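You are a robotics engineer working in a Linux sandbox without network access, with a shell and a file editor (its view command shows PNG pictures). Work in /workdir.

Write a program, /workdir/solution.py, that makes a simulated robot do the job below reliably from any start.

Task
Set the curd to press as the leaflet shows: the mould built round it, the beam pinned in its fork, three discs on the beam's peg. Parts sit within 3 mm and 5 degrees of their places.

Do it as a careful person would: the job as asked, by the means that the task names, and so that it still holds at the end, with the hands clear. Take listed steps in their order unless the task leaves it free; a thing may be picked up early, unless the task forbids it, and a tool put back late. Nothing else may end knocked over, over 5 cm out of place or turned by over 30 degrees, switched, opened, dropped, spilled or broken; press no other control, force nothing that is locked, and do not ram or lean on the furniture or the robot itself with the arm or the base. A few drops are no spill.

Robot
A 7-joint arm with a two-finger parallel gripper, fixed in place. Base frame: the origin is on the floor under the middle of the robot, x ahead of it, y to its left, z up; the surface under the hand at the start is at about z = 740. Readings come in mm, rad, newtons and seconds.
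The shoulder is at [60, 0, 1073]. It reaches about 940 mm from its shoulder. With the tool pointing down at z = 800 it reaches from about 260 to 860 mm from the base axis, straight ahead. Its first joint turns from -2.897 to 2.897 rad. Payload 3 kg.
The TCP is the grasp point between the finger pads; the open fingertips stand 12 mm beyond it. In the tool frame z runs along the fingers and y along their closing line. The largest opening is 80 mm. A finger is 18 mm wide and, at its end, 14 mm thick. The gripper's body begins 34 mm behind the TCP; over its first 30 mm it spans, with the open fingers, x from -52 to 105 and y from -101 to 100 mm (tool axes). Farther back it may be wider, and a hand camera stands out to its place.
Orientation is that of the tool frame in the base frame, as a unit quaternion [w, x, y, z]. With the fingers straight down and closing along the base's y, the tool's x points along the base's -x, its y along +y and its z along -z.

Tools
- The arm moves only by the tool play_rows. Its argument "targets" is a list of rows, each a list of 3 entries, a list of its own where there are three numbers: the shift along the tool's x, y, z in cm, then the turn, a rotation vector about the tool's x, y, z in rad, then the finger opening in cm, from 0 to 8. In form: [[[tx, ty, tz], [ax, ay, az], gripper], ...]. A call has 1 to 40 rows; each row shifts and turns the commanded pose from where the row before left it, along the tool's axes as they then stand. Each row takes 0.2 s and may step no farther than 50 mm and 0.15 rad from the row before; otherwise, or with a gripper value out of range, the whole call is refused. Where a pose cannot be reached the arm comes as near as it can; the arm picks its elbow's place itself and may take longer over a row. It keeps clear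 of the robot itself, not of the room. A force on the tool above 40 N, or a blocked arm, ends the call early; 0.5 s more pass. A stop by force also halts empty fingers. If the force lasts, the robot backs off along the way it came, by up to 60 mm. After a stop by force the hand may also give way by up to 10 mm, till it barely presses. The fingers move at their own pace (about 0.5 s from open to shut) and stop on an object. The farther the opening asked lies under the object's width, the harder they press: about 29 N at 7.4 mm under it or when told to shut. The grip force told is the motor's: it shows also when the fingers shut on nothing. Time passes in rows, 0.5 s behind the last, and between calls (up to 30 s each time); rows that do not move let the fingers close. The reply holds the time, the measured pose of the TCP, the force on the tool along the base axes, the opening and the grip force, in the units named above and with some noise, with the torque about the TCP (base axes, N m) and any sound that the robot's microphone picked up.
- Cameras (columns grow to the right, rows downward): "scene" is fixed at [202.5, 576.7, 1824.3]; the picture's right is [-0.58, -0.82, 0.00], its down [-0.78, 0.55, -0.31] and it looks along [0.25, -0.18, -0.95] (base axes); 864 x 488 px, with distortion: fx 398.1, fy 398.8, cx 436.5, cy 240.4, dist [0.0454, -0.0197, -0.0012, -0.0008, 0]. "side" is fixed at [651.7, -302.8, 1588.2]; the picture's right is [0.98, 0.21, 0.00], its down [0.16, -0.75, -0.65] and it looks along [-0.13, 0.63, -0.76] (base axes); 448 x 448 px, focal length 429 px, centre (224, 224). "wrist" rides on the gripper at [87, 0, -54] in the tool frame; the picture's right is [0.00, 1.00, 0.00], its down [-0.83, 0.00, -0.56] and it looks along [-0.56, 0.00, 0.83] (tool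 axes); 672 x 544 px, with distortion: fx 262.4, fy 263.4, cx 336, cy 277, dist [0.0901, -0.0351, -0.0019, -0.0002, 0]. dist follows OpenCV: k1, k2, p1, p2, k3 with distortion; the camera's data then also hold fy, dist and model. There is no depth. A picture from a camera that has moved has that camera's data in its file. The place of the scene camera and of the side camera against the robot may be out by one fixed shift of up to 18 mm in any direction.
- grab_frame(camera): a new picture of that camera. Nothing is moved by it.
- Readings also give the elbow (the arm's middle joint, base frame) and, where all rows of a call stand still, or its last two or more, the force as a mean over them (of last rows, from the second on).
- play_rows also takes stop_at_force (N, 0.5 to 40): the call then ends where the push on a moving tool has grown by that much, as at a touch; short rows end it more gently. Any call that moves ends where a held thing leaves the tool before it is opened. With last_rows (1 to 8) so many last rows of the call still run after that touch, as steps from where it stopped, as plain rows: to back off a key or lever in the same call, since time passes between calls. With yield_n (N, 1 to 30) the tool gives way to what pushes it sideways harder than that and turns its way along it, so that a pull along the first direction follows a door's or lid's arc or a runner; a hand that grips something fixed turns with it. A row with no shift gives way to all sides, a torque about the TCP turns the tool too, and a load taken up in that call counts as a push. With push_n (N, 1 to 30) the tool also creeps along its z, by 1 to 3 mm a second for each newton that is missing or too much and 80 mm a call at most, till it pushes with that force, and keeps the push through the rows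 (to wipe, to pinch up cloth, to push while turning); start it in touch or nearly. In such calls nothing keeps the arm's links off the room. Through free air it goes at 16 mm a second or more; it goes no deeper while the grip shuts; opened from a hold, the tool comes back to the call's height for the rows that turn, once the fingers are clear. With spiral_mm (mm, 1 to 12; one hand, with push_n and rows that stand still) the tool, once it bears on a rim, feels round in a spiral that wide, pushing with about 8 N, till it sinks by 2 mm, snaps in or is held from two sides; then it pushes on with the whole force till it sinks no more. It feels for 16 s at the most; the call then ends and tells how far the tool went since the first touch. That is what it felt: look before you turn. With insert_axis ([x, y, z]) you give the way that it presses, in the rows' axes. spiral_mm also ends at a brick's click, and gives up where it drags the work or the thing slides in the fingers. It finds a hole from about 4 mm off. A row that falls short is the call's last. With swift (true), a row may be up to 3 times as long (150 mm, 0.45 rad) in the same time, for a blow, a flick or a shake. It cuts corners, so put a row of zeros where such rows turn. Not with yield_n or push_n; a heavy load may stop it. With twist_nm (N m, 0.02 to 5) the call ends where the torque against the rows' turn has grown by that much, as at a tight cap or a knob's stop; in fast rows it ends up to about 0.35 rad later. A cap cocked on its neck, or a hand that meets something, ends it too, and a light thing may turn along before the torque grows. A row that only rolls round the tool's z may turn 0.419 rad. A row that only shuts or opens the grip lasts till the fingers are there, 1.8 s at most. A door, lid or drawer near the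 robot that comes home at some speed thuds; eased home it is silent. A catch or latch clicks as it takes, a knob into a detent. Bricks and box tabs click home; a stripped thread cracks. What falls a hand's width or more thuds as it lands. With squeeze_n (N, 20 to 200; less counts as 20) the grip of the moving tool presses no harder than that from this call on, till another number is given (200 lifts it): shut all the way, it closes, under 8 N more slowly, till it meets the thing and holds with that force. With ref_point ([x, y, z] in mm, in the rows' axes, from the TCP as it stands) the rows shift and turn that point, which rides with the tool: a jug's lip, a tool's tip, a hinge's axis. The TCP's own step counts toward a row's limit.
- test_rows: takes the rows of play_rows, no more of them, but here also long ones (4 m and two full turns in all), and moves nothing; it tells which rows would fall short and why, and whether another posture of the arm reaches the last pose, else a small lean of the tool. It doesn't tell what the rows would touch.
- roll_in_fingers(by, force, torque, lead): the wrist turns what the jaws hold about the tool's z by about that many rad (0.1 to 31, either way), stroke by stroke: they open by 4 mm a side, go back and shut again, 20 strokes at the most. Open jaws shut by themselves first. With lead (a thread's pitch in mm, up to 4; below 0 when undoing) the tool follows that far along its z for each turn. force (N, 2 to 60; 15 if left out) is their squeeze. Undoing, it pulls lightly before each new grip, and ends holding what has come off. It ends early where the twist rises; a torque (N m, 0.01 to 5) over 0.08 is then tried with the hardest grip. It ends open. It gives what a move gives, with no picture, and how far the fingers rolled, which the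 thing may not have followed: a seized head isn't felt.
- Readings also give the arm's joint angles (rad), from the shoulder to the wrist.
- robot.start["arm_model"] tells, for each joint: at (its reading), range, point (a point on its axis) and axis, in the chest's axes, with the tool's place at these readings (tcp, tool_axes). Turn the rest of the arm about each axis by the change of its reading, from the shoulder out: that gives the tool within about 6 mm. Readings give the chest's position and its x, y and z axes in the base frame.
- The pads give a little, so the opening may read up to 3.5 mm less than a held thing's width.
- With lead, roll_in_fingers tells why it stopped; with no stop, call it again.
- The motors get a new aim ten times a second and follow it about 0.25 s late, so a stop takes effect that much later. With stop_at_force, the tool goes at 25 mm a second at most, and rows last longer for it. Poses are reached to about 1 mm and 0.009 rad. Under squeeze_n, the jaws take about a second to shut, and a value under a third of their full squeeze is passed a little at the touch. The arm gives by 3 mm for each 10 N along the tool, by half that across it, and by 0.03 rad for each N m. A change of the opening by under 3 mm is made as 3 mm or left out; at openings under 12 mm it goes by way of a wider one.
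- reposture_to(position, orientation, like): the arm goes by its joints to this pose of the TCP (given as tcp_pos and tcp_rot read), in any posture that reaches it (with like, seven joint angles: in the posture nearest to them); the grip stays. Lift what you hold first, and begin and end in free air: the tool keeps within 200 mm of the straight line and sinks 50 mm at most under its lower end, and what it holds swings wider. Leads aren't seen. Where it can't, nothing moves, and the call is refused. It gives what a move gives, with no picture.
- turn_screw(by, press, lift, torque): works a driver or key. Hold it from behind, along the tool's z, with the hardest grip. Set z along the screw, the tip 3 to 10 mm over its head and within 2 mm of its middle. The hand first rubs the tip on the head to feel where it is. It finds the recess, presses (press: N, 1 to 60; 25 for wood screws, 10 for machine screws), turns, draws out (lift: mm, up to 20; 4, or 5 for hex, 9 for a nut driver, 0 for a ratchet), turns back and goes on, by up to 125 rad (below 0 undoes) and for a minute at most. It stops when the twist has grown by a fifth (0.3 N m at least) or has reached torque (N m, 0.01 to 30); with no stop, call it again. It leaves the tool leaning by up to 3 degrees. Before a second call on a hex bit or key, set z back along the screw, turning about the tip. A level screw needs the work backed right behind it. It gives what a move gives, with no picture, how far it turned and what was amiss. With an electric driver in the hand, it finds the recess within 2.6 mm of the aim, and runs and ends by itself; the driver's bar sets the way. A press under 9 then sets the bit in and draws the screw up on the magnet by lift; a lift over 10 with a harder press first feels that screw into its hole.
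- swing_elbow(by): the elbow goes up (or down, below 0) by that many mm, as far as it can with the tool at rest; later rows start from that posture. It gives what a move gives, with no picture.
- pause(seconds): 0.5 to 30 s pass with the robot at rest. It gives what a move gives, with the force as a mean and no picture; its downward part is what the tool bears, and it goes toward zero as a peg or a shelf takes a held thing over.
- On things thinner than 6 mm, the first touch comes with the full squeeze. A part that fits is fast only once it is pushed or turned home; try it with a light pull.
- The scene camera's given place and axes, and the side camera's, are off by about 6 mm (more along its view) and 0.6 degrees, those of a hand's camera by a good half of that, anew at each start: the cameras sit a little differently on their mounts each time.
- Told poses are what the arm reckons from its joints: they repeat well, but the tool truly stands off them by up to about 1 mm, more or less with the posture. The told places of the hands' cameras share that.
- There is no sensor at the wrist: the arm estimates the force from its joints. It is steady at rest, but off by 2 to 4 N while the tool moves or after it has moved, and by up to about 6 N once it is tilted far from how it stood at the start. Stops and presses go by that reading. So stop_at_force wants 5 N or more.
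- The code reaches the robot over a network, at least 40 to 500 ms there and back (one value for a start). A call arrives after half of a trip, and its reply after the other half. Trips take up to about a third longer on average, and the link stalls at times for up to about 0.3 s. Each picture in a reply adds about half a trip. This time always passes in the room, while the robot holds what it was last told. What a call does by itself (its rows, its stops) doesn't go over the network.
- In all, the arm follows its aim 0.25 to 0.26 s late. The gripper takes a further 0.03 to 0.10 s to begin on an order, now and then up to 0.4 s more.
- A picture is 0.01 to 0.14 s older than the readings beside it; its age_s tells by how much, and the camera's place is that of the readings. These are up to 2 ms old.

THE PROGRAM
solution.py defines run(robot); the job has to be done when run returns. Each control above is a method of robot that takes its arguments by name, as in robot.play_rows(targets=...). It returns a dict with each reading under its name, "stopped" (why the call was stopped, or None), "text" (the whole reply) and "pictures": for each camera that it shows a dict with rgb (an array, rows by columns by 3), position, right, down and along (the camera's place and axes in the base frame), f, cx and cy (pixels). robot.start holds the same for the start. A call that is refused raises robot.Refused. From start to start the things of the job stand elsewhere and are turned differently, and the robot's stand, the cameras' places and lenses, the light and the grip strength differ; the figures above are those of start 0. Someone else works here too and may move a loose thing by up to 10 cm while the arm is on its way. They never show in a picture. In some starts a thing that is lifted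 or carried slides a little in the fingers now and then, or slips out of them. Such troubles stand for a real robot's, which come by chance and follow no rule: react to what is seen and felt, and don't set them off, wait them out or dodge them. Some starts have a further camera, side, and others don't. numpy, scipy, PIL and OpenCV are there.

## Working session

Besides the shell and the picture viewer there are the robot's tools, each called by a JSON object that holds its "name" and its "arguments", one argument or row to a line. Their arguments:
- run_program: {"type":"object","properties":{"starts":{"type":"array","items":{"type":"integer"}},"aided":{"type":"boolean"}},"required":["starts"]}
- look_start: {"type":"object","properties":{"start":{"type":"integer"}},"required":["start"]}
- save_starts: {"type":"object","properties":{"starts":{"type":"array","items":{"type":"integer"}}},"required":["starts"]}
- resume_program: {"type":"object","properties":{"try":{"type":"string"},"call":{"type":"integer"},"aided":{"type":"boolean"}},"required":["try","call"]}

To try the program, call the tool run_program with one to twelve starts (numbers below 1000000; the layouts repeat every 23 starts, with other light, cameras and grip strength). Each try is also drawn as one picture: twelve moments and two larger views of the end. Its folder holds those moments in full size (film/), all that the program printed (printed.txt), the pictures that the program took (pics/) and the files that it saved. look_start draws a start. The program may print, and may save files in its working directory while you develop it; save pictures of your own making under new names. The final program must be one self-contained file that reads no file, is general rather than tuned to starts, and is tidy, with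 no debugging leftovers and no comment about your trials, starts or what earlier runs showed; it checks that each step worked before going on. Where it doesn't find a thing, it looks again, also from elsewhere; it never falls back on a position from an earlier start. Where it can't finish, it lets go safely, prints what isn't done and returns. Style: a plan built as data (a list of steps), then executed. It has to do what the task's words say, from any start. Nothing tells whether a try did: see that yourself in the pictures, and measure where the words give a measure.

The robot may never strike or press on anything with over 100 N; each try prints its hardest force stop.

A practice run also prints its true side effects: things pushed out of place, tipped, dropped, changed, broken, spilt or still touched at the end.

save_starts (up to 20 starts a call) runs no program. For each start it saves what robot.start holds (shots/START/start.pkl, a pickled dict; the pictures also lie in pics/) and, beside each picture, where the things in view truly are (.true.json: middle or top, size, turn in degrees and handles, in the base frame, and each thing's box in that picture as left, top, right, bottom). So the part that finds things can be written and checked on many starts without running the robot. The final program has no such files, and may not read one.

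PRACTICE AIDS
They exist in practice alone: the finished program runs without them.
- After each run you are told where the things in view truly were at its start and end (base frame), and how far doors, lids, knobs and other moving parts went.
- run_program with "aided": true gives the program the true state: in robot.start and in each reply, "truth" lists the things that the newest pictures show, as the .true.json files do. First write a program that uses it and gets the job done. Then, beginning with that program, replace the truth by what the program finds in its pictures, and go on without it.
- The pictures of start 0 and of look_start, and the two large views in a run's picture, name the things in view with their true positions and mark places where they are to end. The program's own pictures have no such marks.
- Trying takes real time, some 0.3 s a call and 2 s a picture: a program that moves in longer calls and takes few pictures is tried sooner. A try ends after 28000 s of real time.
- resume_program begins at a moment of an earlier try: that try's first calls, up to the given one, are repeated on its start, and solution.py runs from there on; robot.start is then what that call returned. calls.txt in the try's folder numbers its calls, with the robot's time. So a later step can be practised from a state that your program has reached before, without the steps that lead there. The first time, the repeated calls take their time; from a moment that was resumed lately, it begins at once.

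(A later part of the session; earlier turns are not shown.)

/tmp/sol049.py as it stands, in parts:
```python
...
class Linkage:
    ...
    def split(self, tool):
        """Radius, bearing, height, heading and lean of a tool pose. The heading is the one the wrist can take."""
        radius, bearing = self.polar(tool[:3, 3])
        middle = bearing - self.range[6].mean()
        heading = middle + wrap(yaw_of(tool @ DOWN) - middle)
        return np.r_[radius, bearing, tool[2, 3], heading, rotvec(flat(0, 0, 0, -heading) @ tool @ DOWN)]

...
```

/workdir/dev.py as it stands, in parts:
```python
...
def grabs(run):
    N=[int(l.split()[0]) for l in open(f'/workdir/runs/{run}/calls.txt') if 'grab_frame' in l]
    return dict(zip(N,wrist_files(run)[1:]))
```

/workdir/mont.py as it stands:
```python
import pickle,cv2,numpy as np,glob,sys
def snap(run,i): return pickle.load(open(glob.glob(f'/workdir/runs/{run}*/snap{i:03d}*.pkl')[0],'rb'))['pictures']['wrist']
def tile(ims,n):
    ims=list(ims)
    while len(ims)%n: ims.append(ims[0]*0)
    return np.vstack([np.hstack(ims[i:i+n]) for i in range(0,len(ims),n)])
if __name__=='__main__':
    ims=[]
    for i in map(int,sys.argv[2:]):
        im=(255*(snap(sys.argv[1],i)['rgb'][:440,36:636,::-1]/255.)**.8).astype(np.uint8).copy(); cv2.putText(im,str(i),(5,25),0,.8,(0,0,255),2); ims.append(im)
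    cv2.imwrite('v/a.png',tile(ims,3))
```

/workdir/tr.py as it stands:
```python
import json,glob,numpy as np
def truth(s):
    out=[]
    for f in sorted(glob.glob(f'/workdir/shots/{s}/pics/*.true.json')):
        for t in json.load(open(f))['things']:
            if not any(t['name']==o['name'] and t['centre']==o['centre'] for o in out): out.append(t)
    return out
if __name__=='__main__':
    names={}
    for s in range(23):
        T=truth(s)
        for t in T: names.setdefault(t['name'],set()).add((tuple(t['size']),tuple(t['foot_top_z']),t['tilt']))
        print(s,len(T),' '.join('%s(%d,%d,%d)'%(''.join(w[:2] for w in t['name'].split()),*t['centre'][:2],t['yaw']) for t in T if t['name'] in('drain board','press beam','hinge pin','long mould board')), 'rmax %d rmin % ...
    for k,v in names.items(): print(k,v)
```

View /workdir/v/a.png

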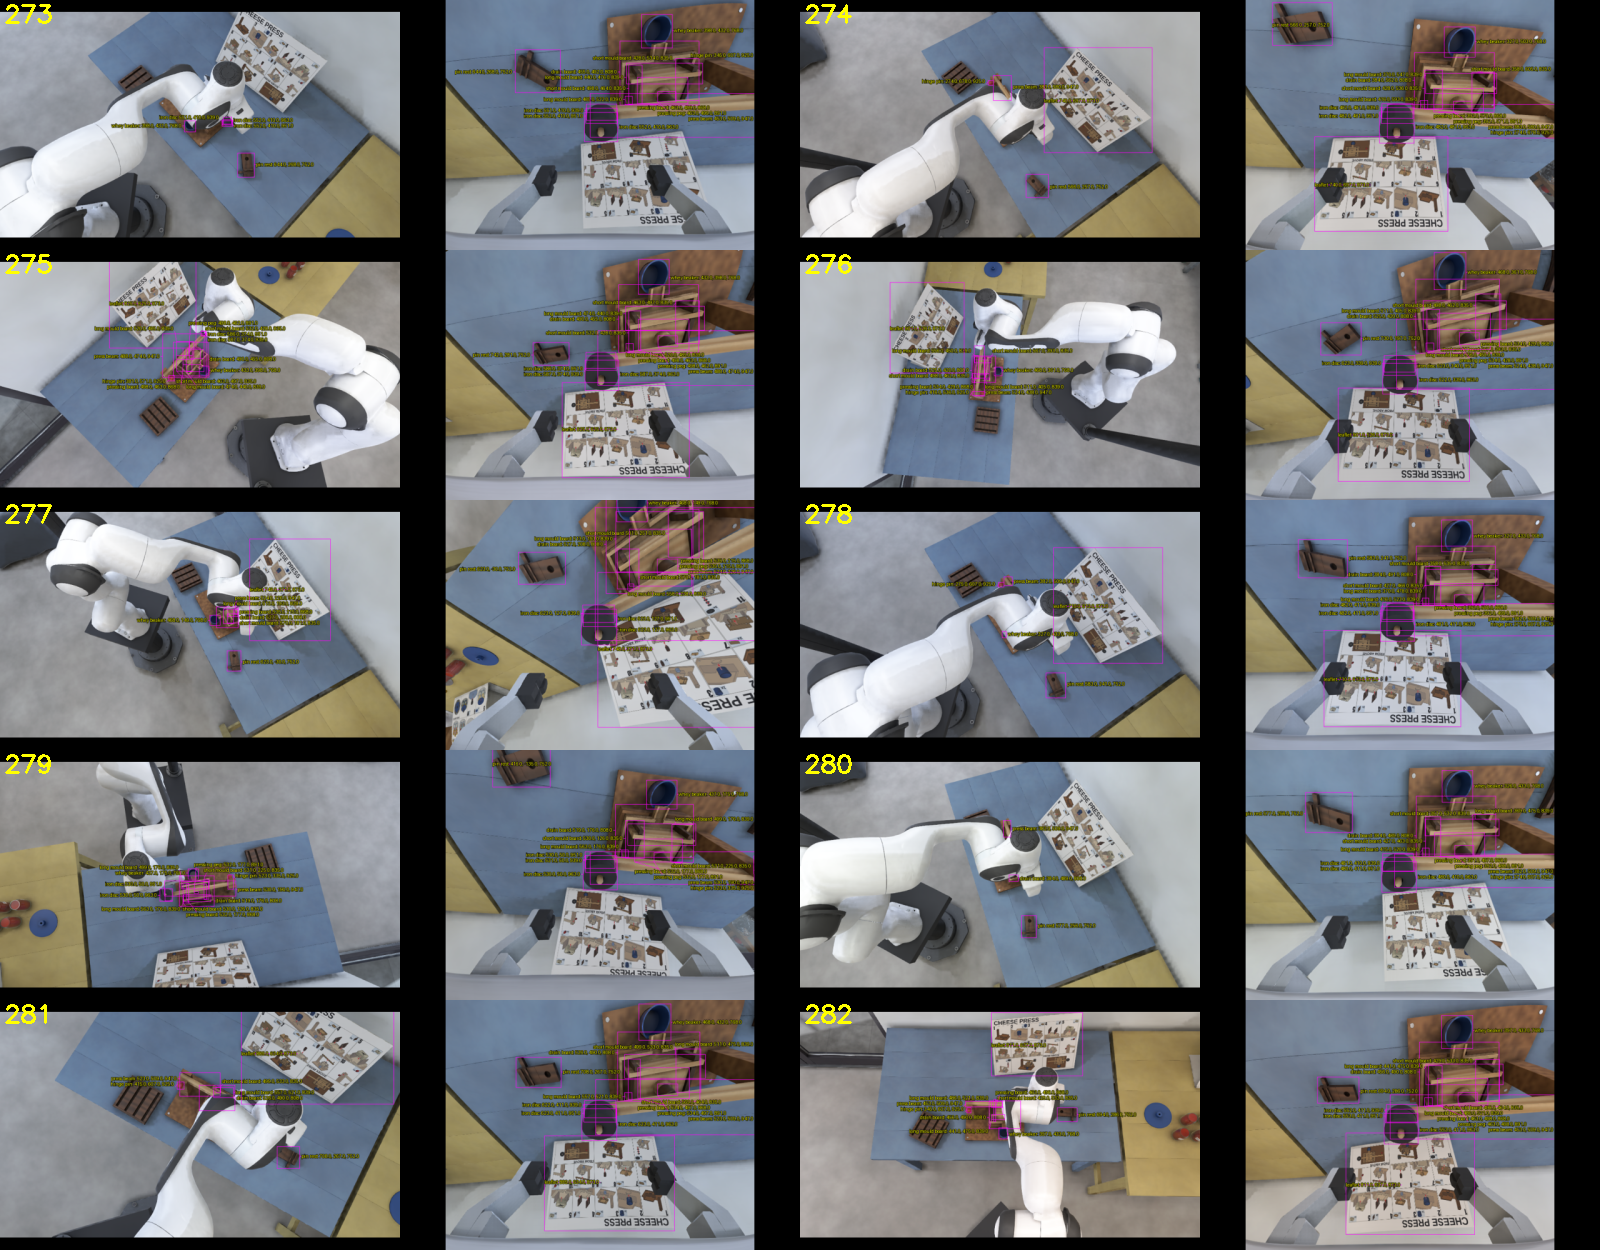

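```bash
cd /workdir && rm -f v/a.png v/b.png; cat > /tmp/sheet.py <<'E'
import sys; sys.path.insert(0,'/workdir')
from dev import *
def sheet(rows,out,n=12):
    R=[]
    for s,c in rows:
        G=grabs(f'049_start{s}'); N=[k for k in sorted(G) if k<c][-n:]
        ims=[]
        for k in N:
            im=cv2.resize(cv2.imread(G[k]),(160,130),interpolation=cv2.INTER_AREA); cv2.putText(im,f'{s}:{k}',(2,12),0,.42,(0,255,255),1); ims.append(im)
        R.append(np.hstack(ims))
    cv2.imwrite(out,np.vstack(R))
sheet([(277,114),(277,406),(277,436),(277,462),(277,490),(277,579),(277,612),(277,645),(277,799),(277,826)],'/workdir/v/a.png',11)
sheet([(275,88),(276,78),(279,78),(279,133),(281,80),(281,108),(281,130),(281,582),(282,265),(282,301)],'/workdir/v/b.png',11)
for s in range(273,283):
    L=[l.split() for l in open(f'/workdir/runs/049_start{s}/calls.txt')]
    print(s,[(int(b[0]),b[3][:4],round(float(b[1])-float(a[1]))) for a,b in zip(L,L[1:]) if float(b[1])-float(a[1])>14])
E
./py /tmp/sheet.py
```

```text
273 [(23, 'play', 15), (31, 'play', 31), (96, 'play', 14), (367, 'play', 29)]
274 [(23, 'play', 17), (32, 'play', 32), (56, 'play', 32), (406, 'play', 28)]
275 [(25, 'play', 16), (34, 'play', 32), (60, 'play', 31), (88, 'play', 31), (449, 'play', 31)]
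276 [(22, 'play', 16), (30, 'play', 32), (53, 'play', 16), (78, 'play', 32), (406, 'play', 30)]
277 [(26, 'play', 21), (35, 'play', 32), (62, 'play', 34), (86, 'play', 32), (114, 'play', 22), (406, 'grab', 22), (411, 'play', 32), (436, 'play', 32), (462, 'play', 32), (490, 'play', 20), (579, 'play', 19), (612, 'play', 20), (639, 'grab', 15), (645, 'play', 23), (799, 'play', 32), (826, 'play', 20)]
278 [(24, 'play', 18), (32, 'play', 32), (60, 'play', 32), (388, 'play', 29)]
279 [(23, 'play', 16), (31, 'play', 32), (78, 'play', 32), (133, 'grab', 30), (435, 'play', 24)]
280 [(24, 'play', 17), (32, 'play', 32), (354, 'play', 21)]
281 [(22, 'play', 16), (30, 'play', 32), (80, 'play', 34), (108, 'play', 32), (130, 'play', 32), (459, 'play', 32), (582, 'play', 29)]
282 [(22, 'play', 16), (30, 'play', 31), (265, 'grab', 22), (301, 'grab', 30), (463, 'play', 27)]
```

View /workdir/v/a.png

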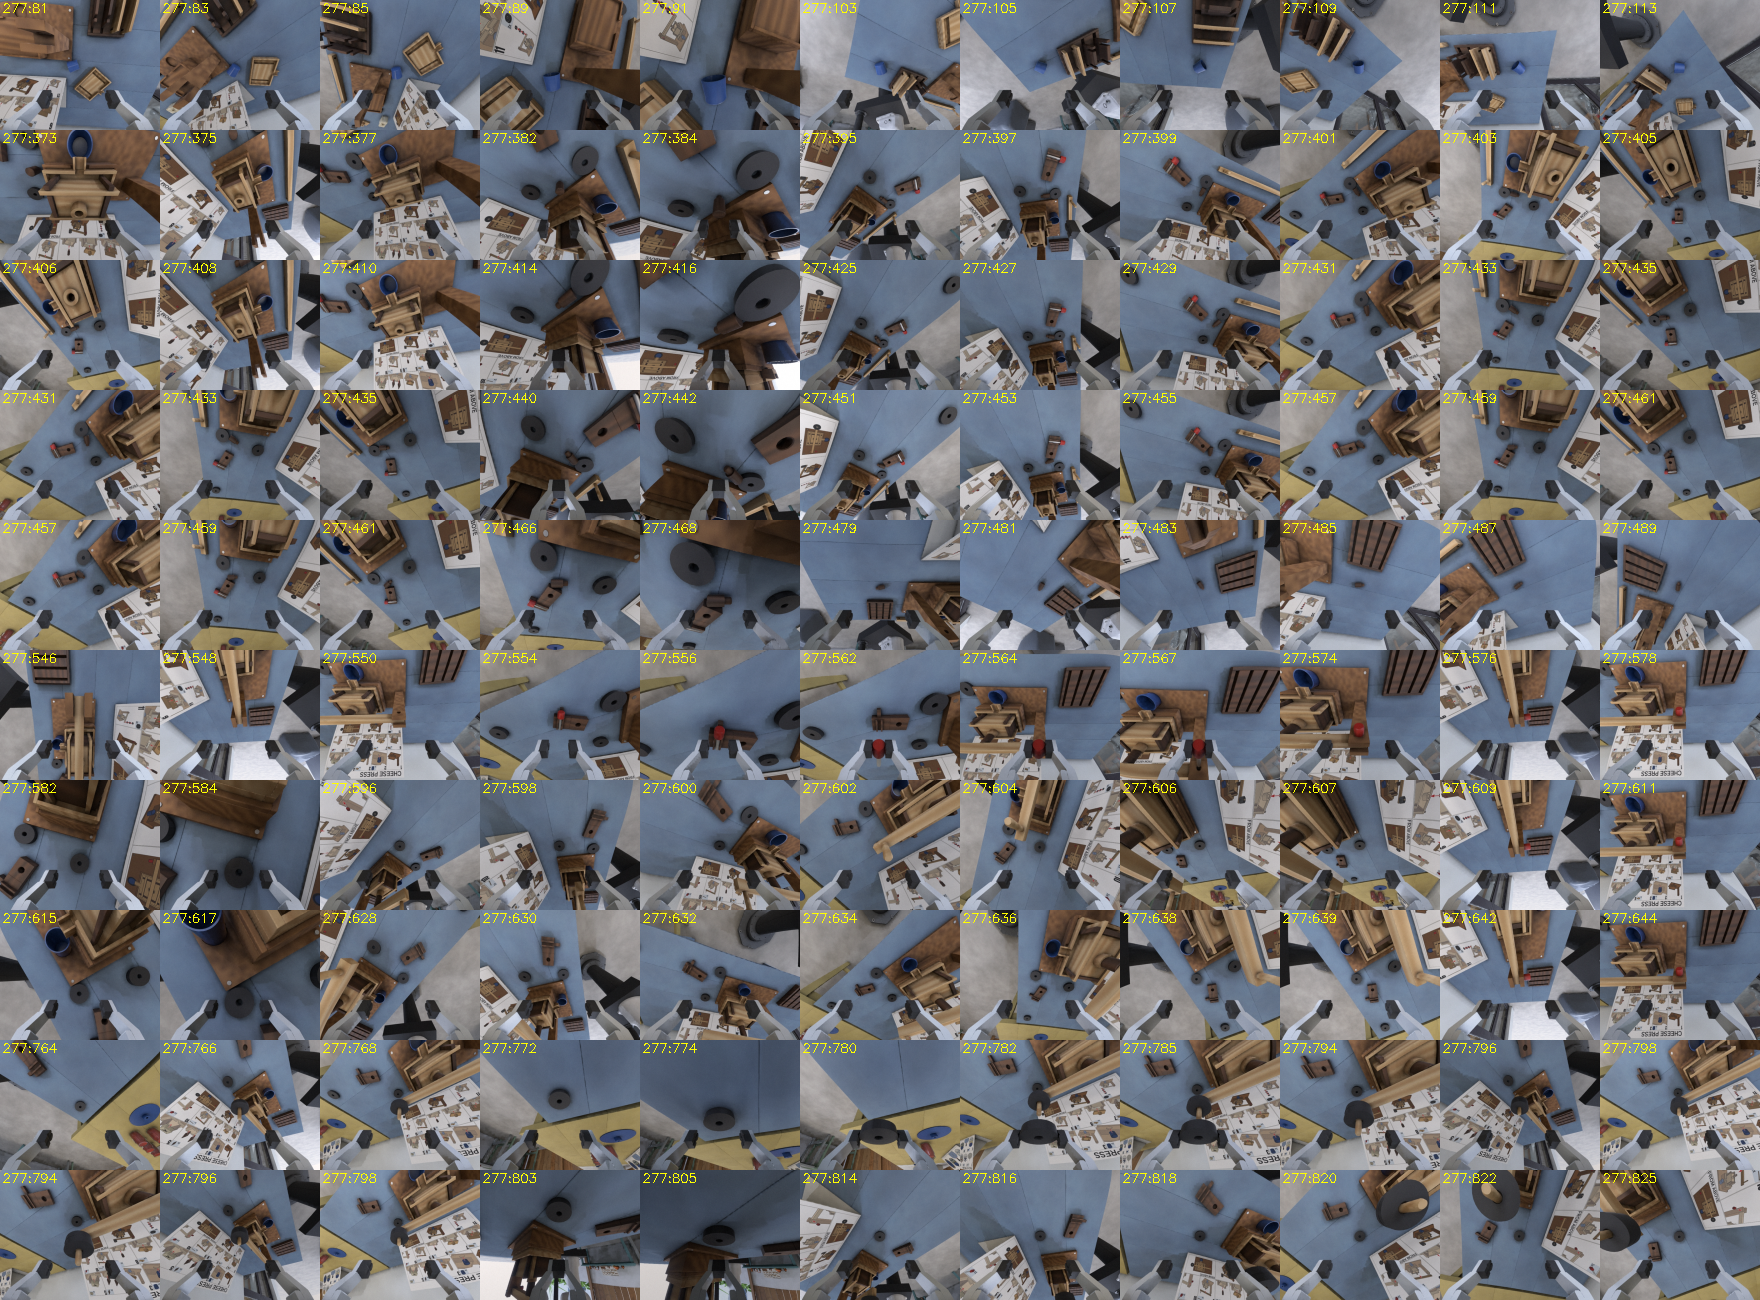

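View /workdir/v/b.png

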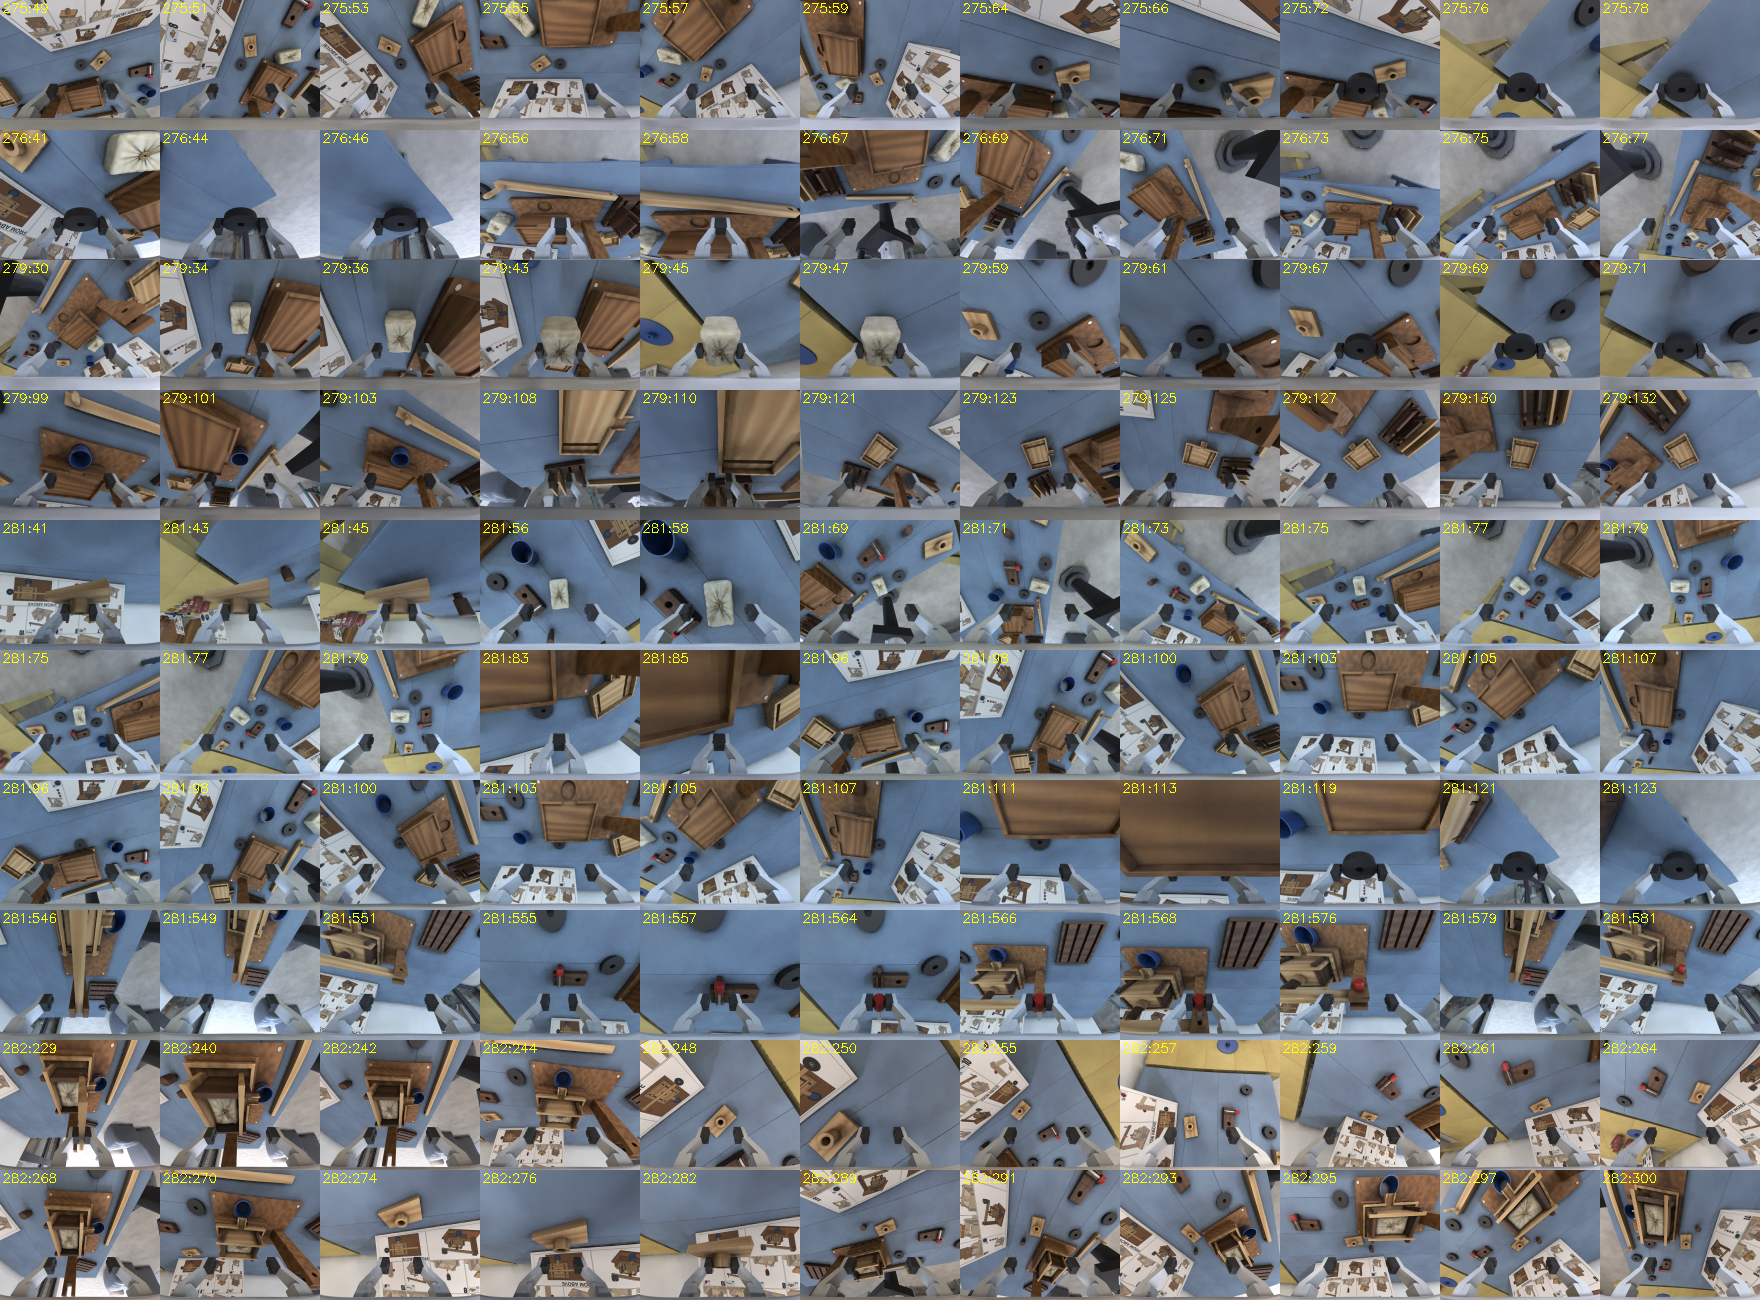

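```bash
cd /workdir && rm -f v/a.png v/b.png; cat > /tmp/sheet2.py <<'E'
import sys; sys.path.insert(0,'/workdir')
from dev import *
rows=[]
for s in range(273,283):
    G=grabs(f'049_start{s}'); N=sorted(G); runs=[[N[0]]]
    for a,b in zip(N,N[1:]):
        if b-a<=3: runs[-1].append(b)
        else: runs.append([b])
    hits=[r for r in runs[1:] if len(r)>=6]
    print(s,[(r[0],len(r)) for r in hits])
    for r in hits:
        i=N.index(r[0]); ims=[]
        for k in N[i-3:i+4]:
            im=cv2.resize(cv2.imread(G[k]),(224,181),interpolation=cv2.INTER_AREA); cv2.putText(im,f'{s}:{k}',(2,14),0,.5,(0,255,255),1); ims.append(im)
        rows.append((s,r[0],np.hstack(ims)))
print(len(rows))
seen={(277,395),(277,425),(277,451),(277,479),(277,814),(277,103),(281,96)}
keep=[im for s,c,im in rows if (s,c) not in seen]
h=(len(keep)+1)//2
cv2.imwrite('/workdir/v/a.png',np.vstack(keep[:h])); cv2.imwrite('/workdir/v/b.png',np.vstack(keep[h:]))
E
./py /tmp/sheet2.py
```

```text
273 []
274 []
275 [(49, 6)]
276 [(67, 6)]
277 [(51, 6), (75, 6), (103, 6), (395, 9), (425, 6), (451, 6), (479, 6), (596, 9), (628, 9), (689, 9), (722, 9), (753, 9), (814, 6)]
278 [(49, 6)]
279 [(121, 9)]
280 []
281 [(69, 6), (96, 6), (444, 7)]
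282 [(255, 8), (289, 9)]
22
```

View /workdir/v/a.png

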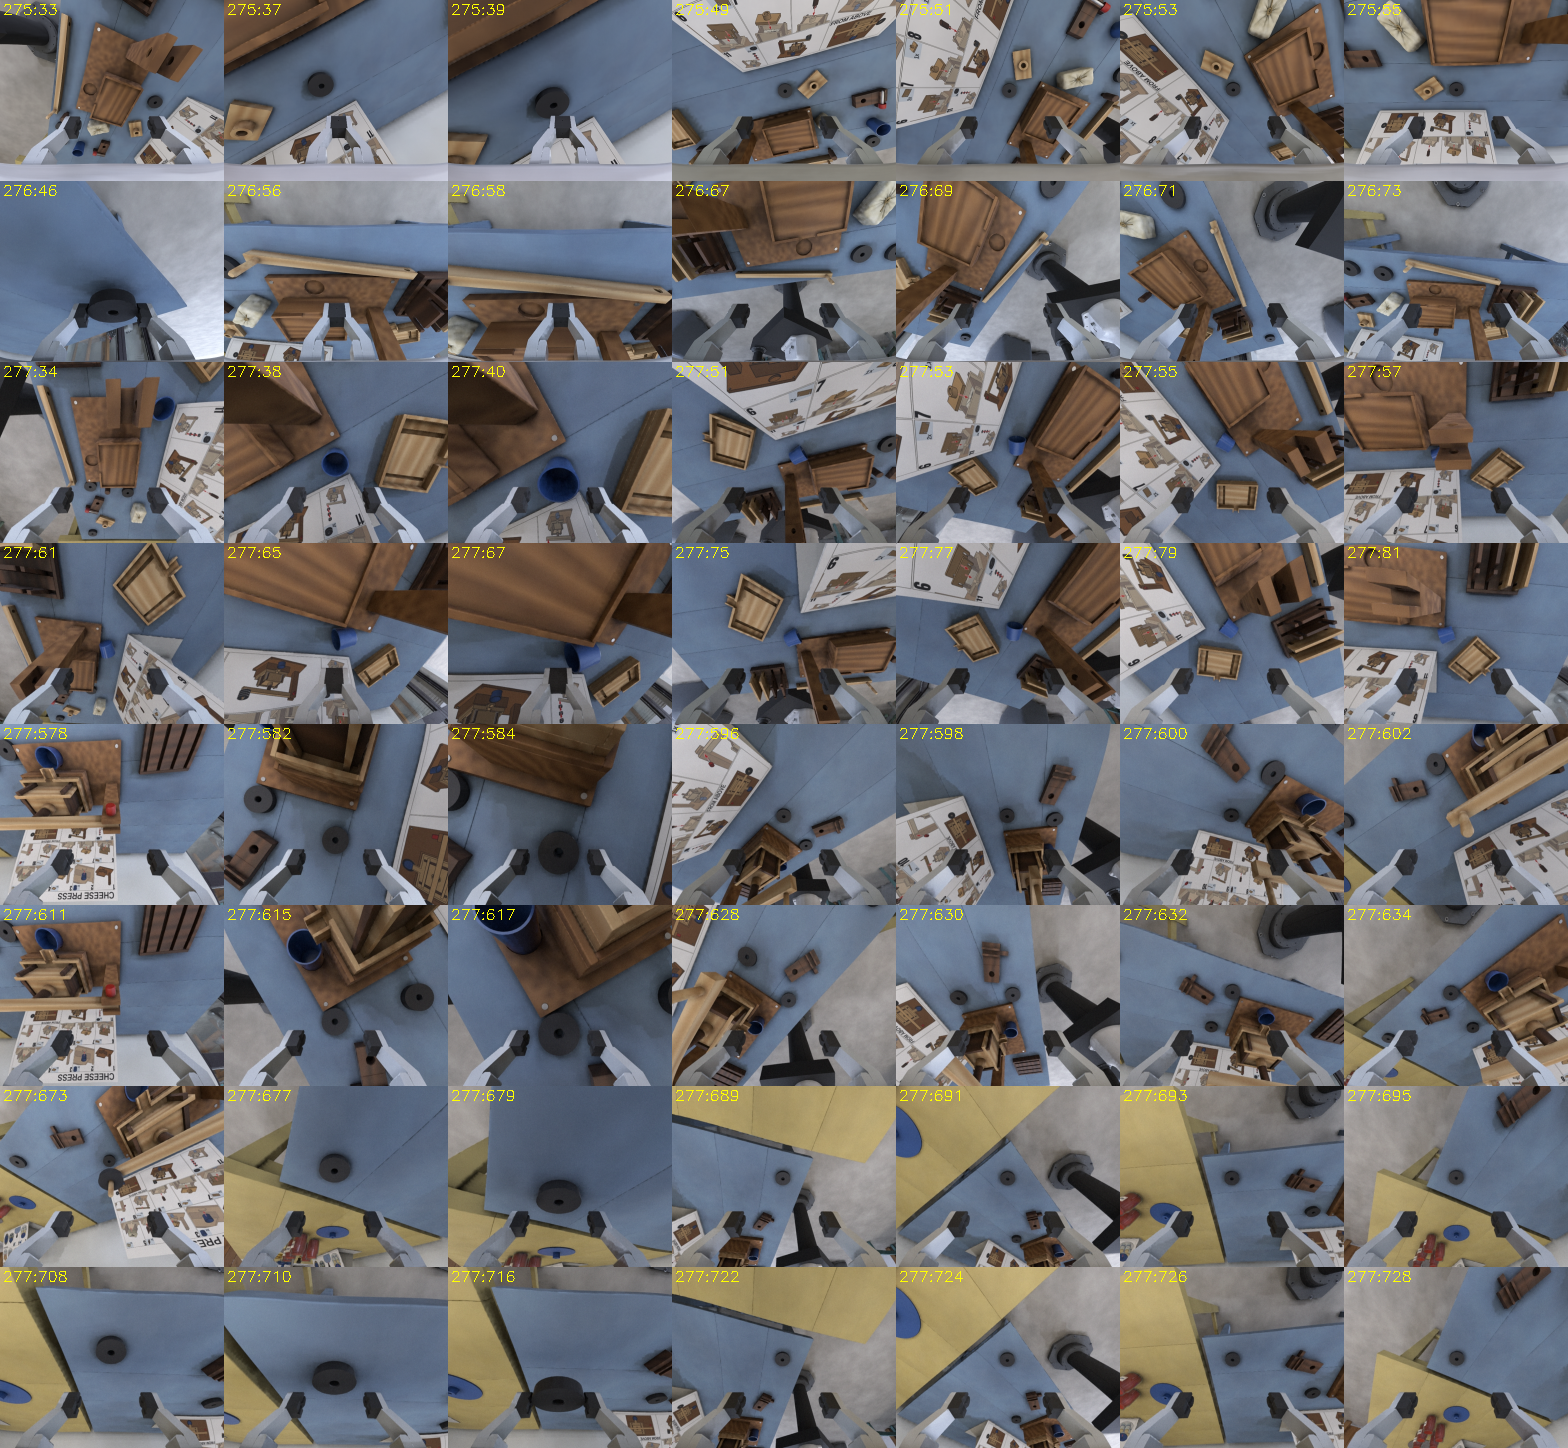

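View /workdir/v/b.png

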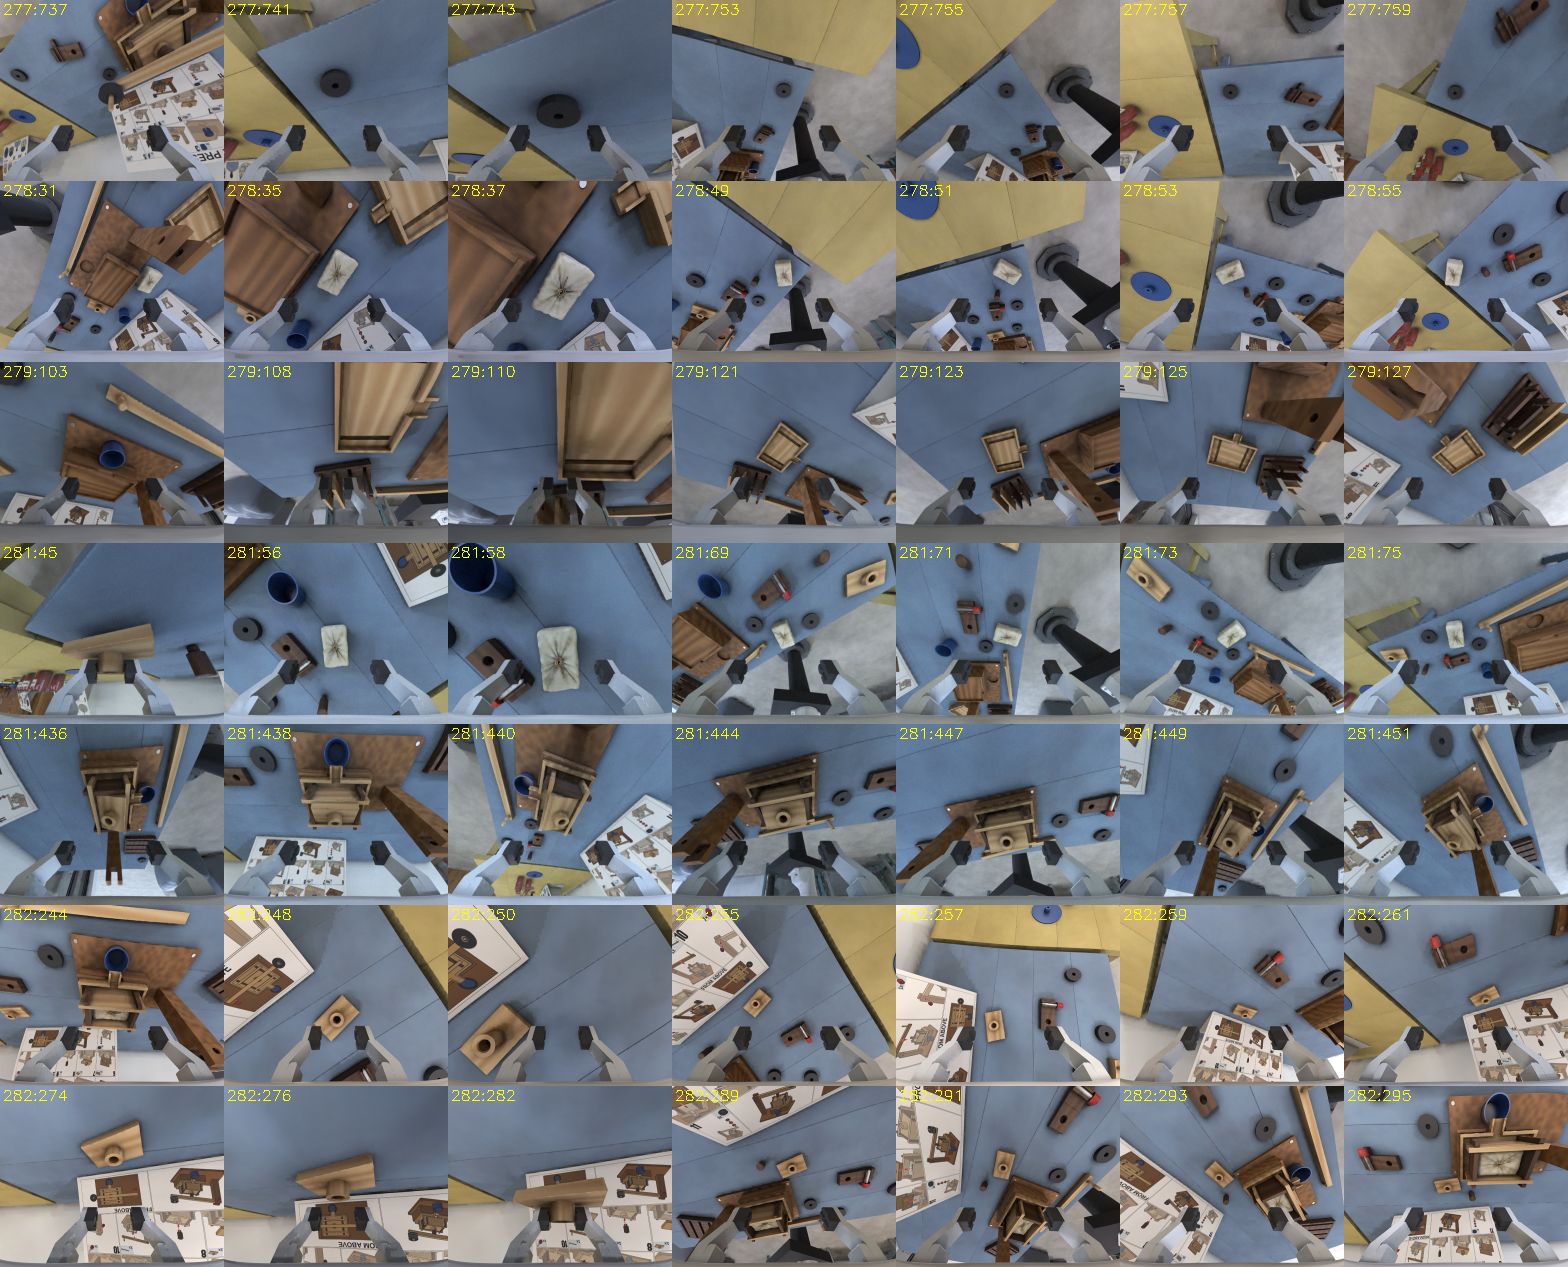

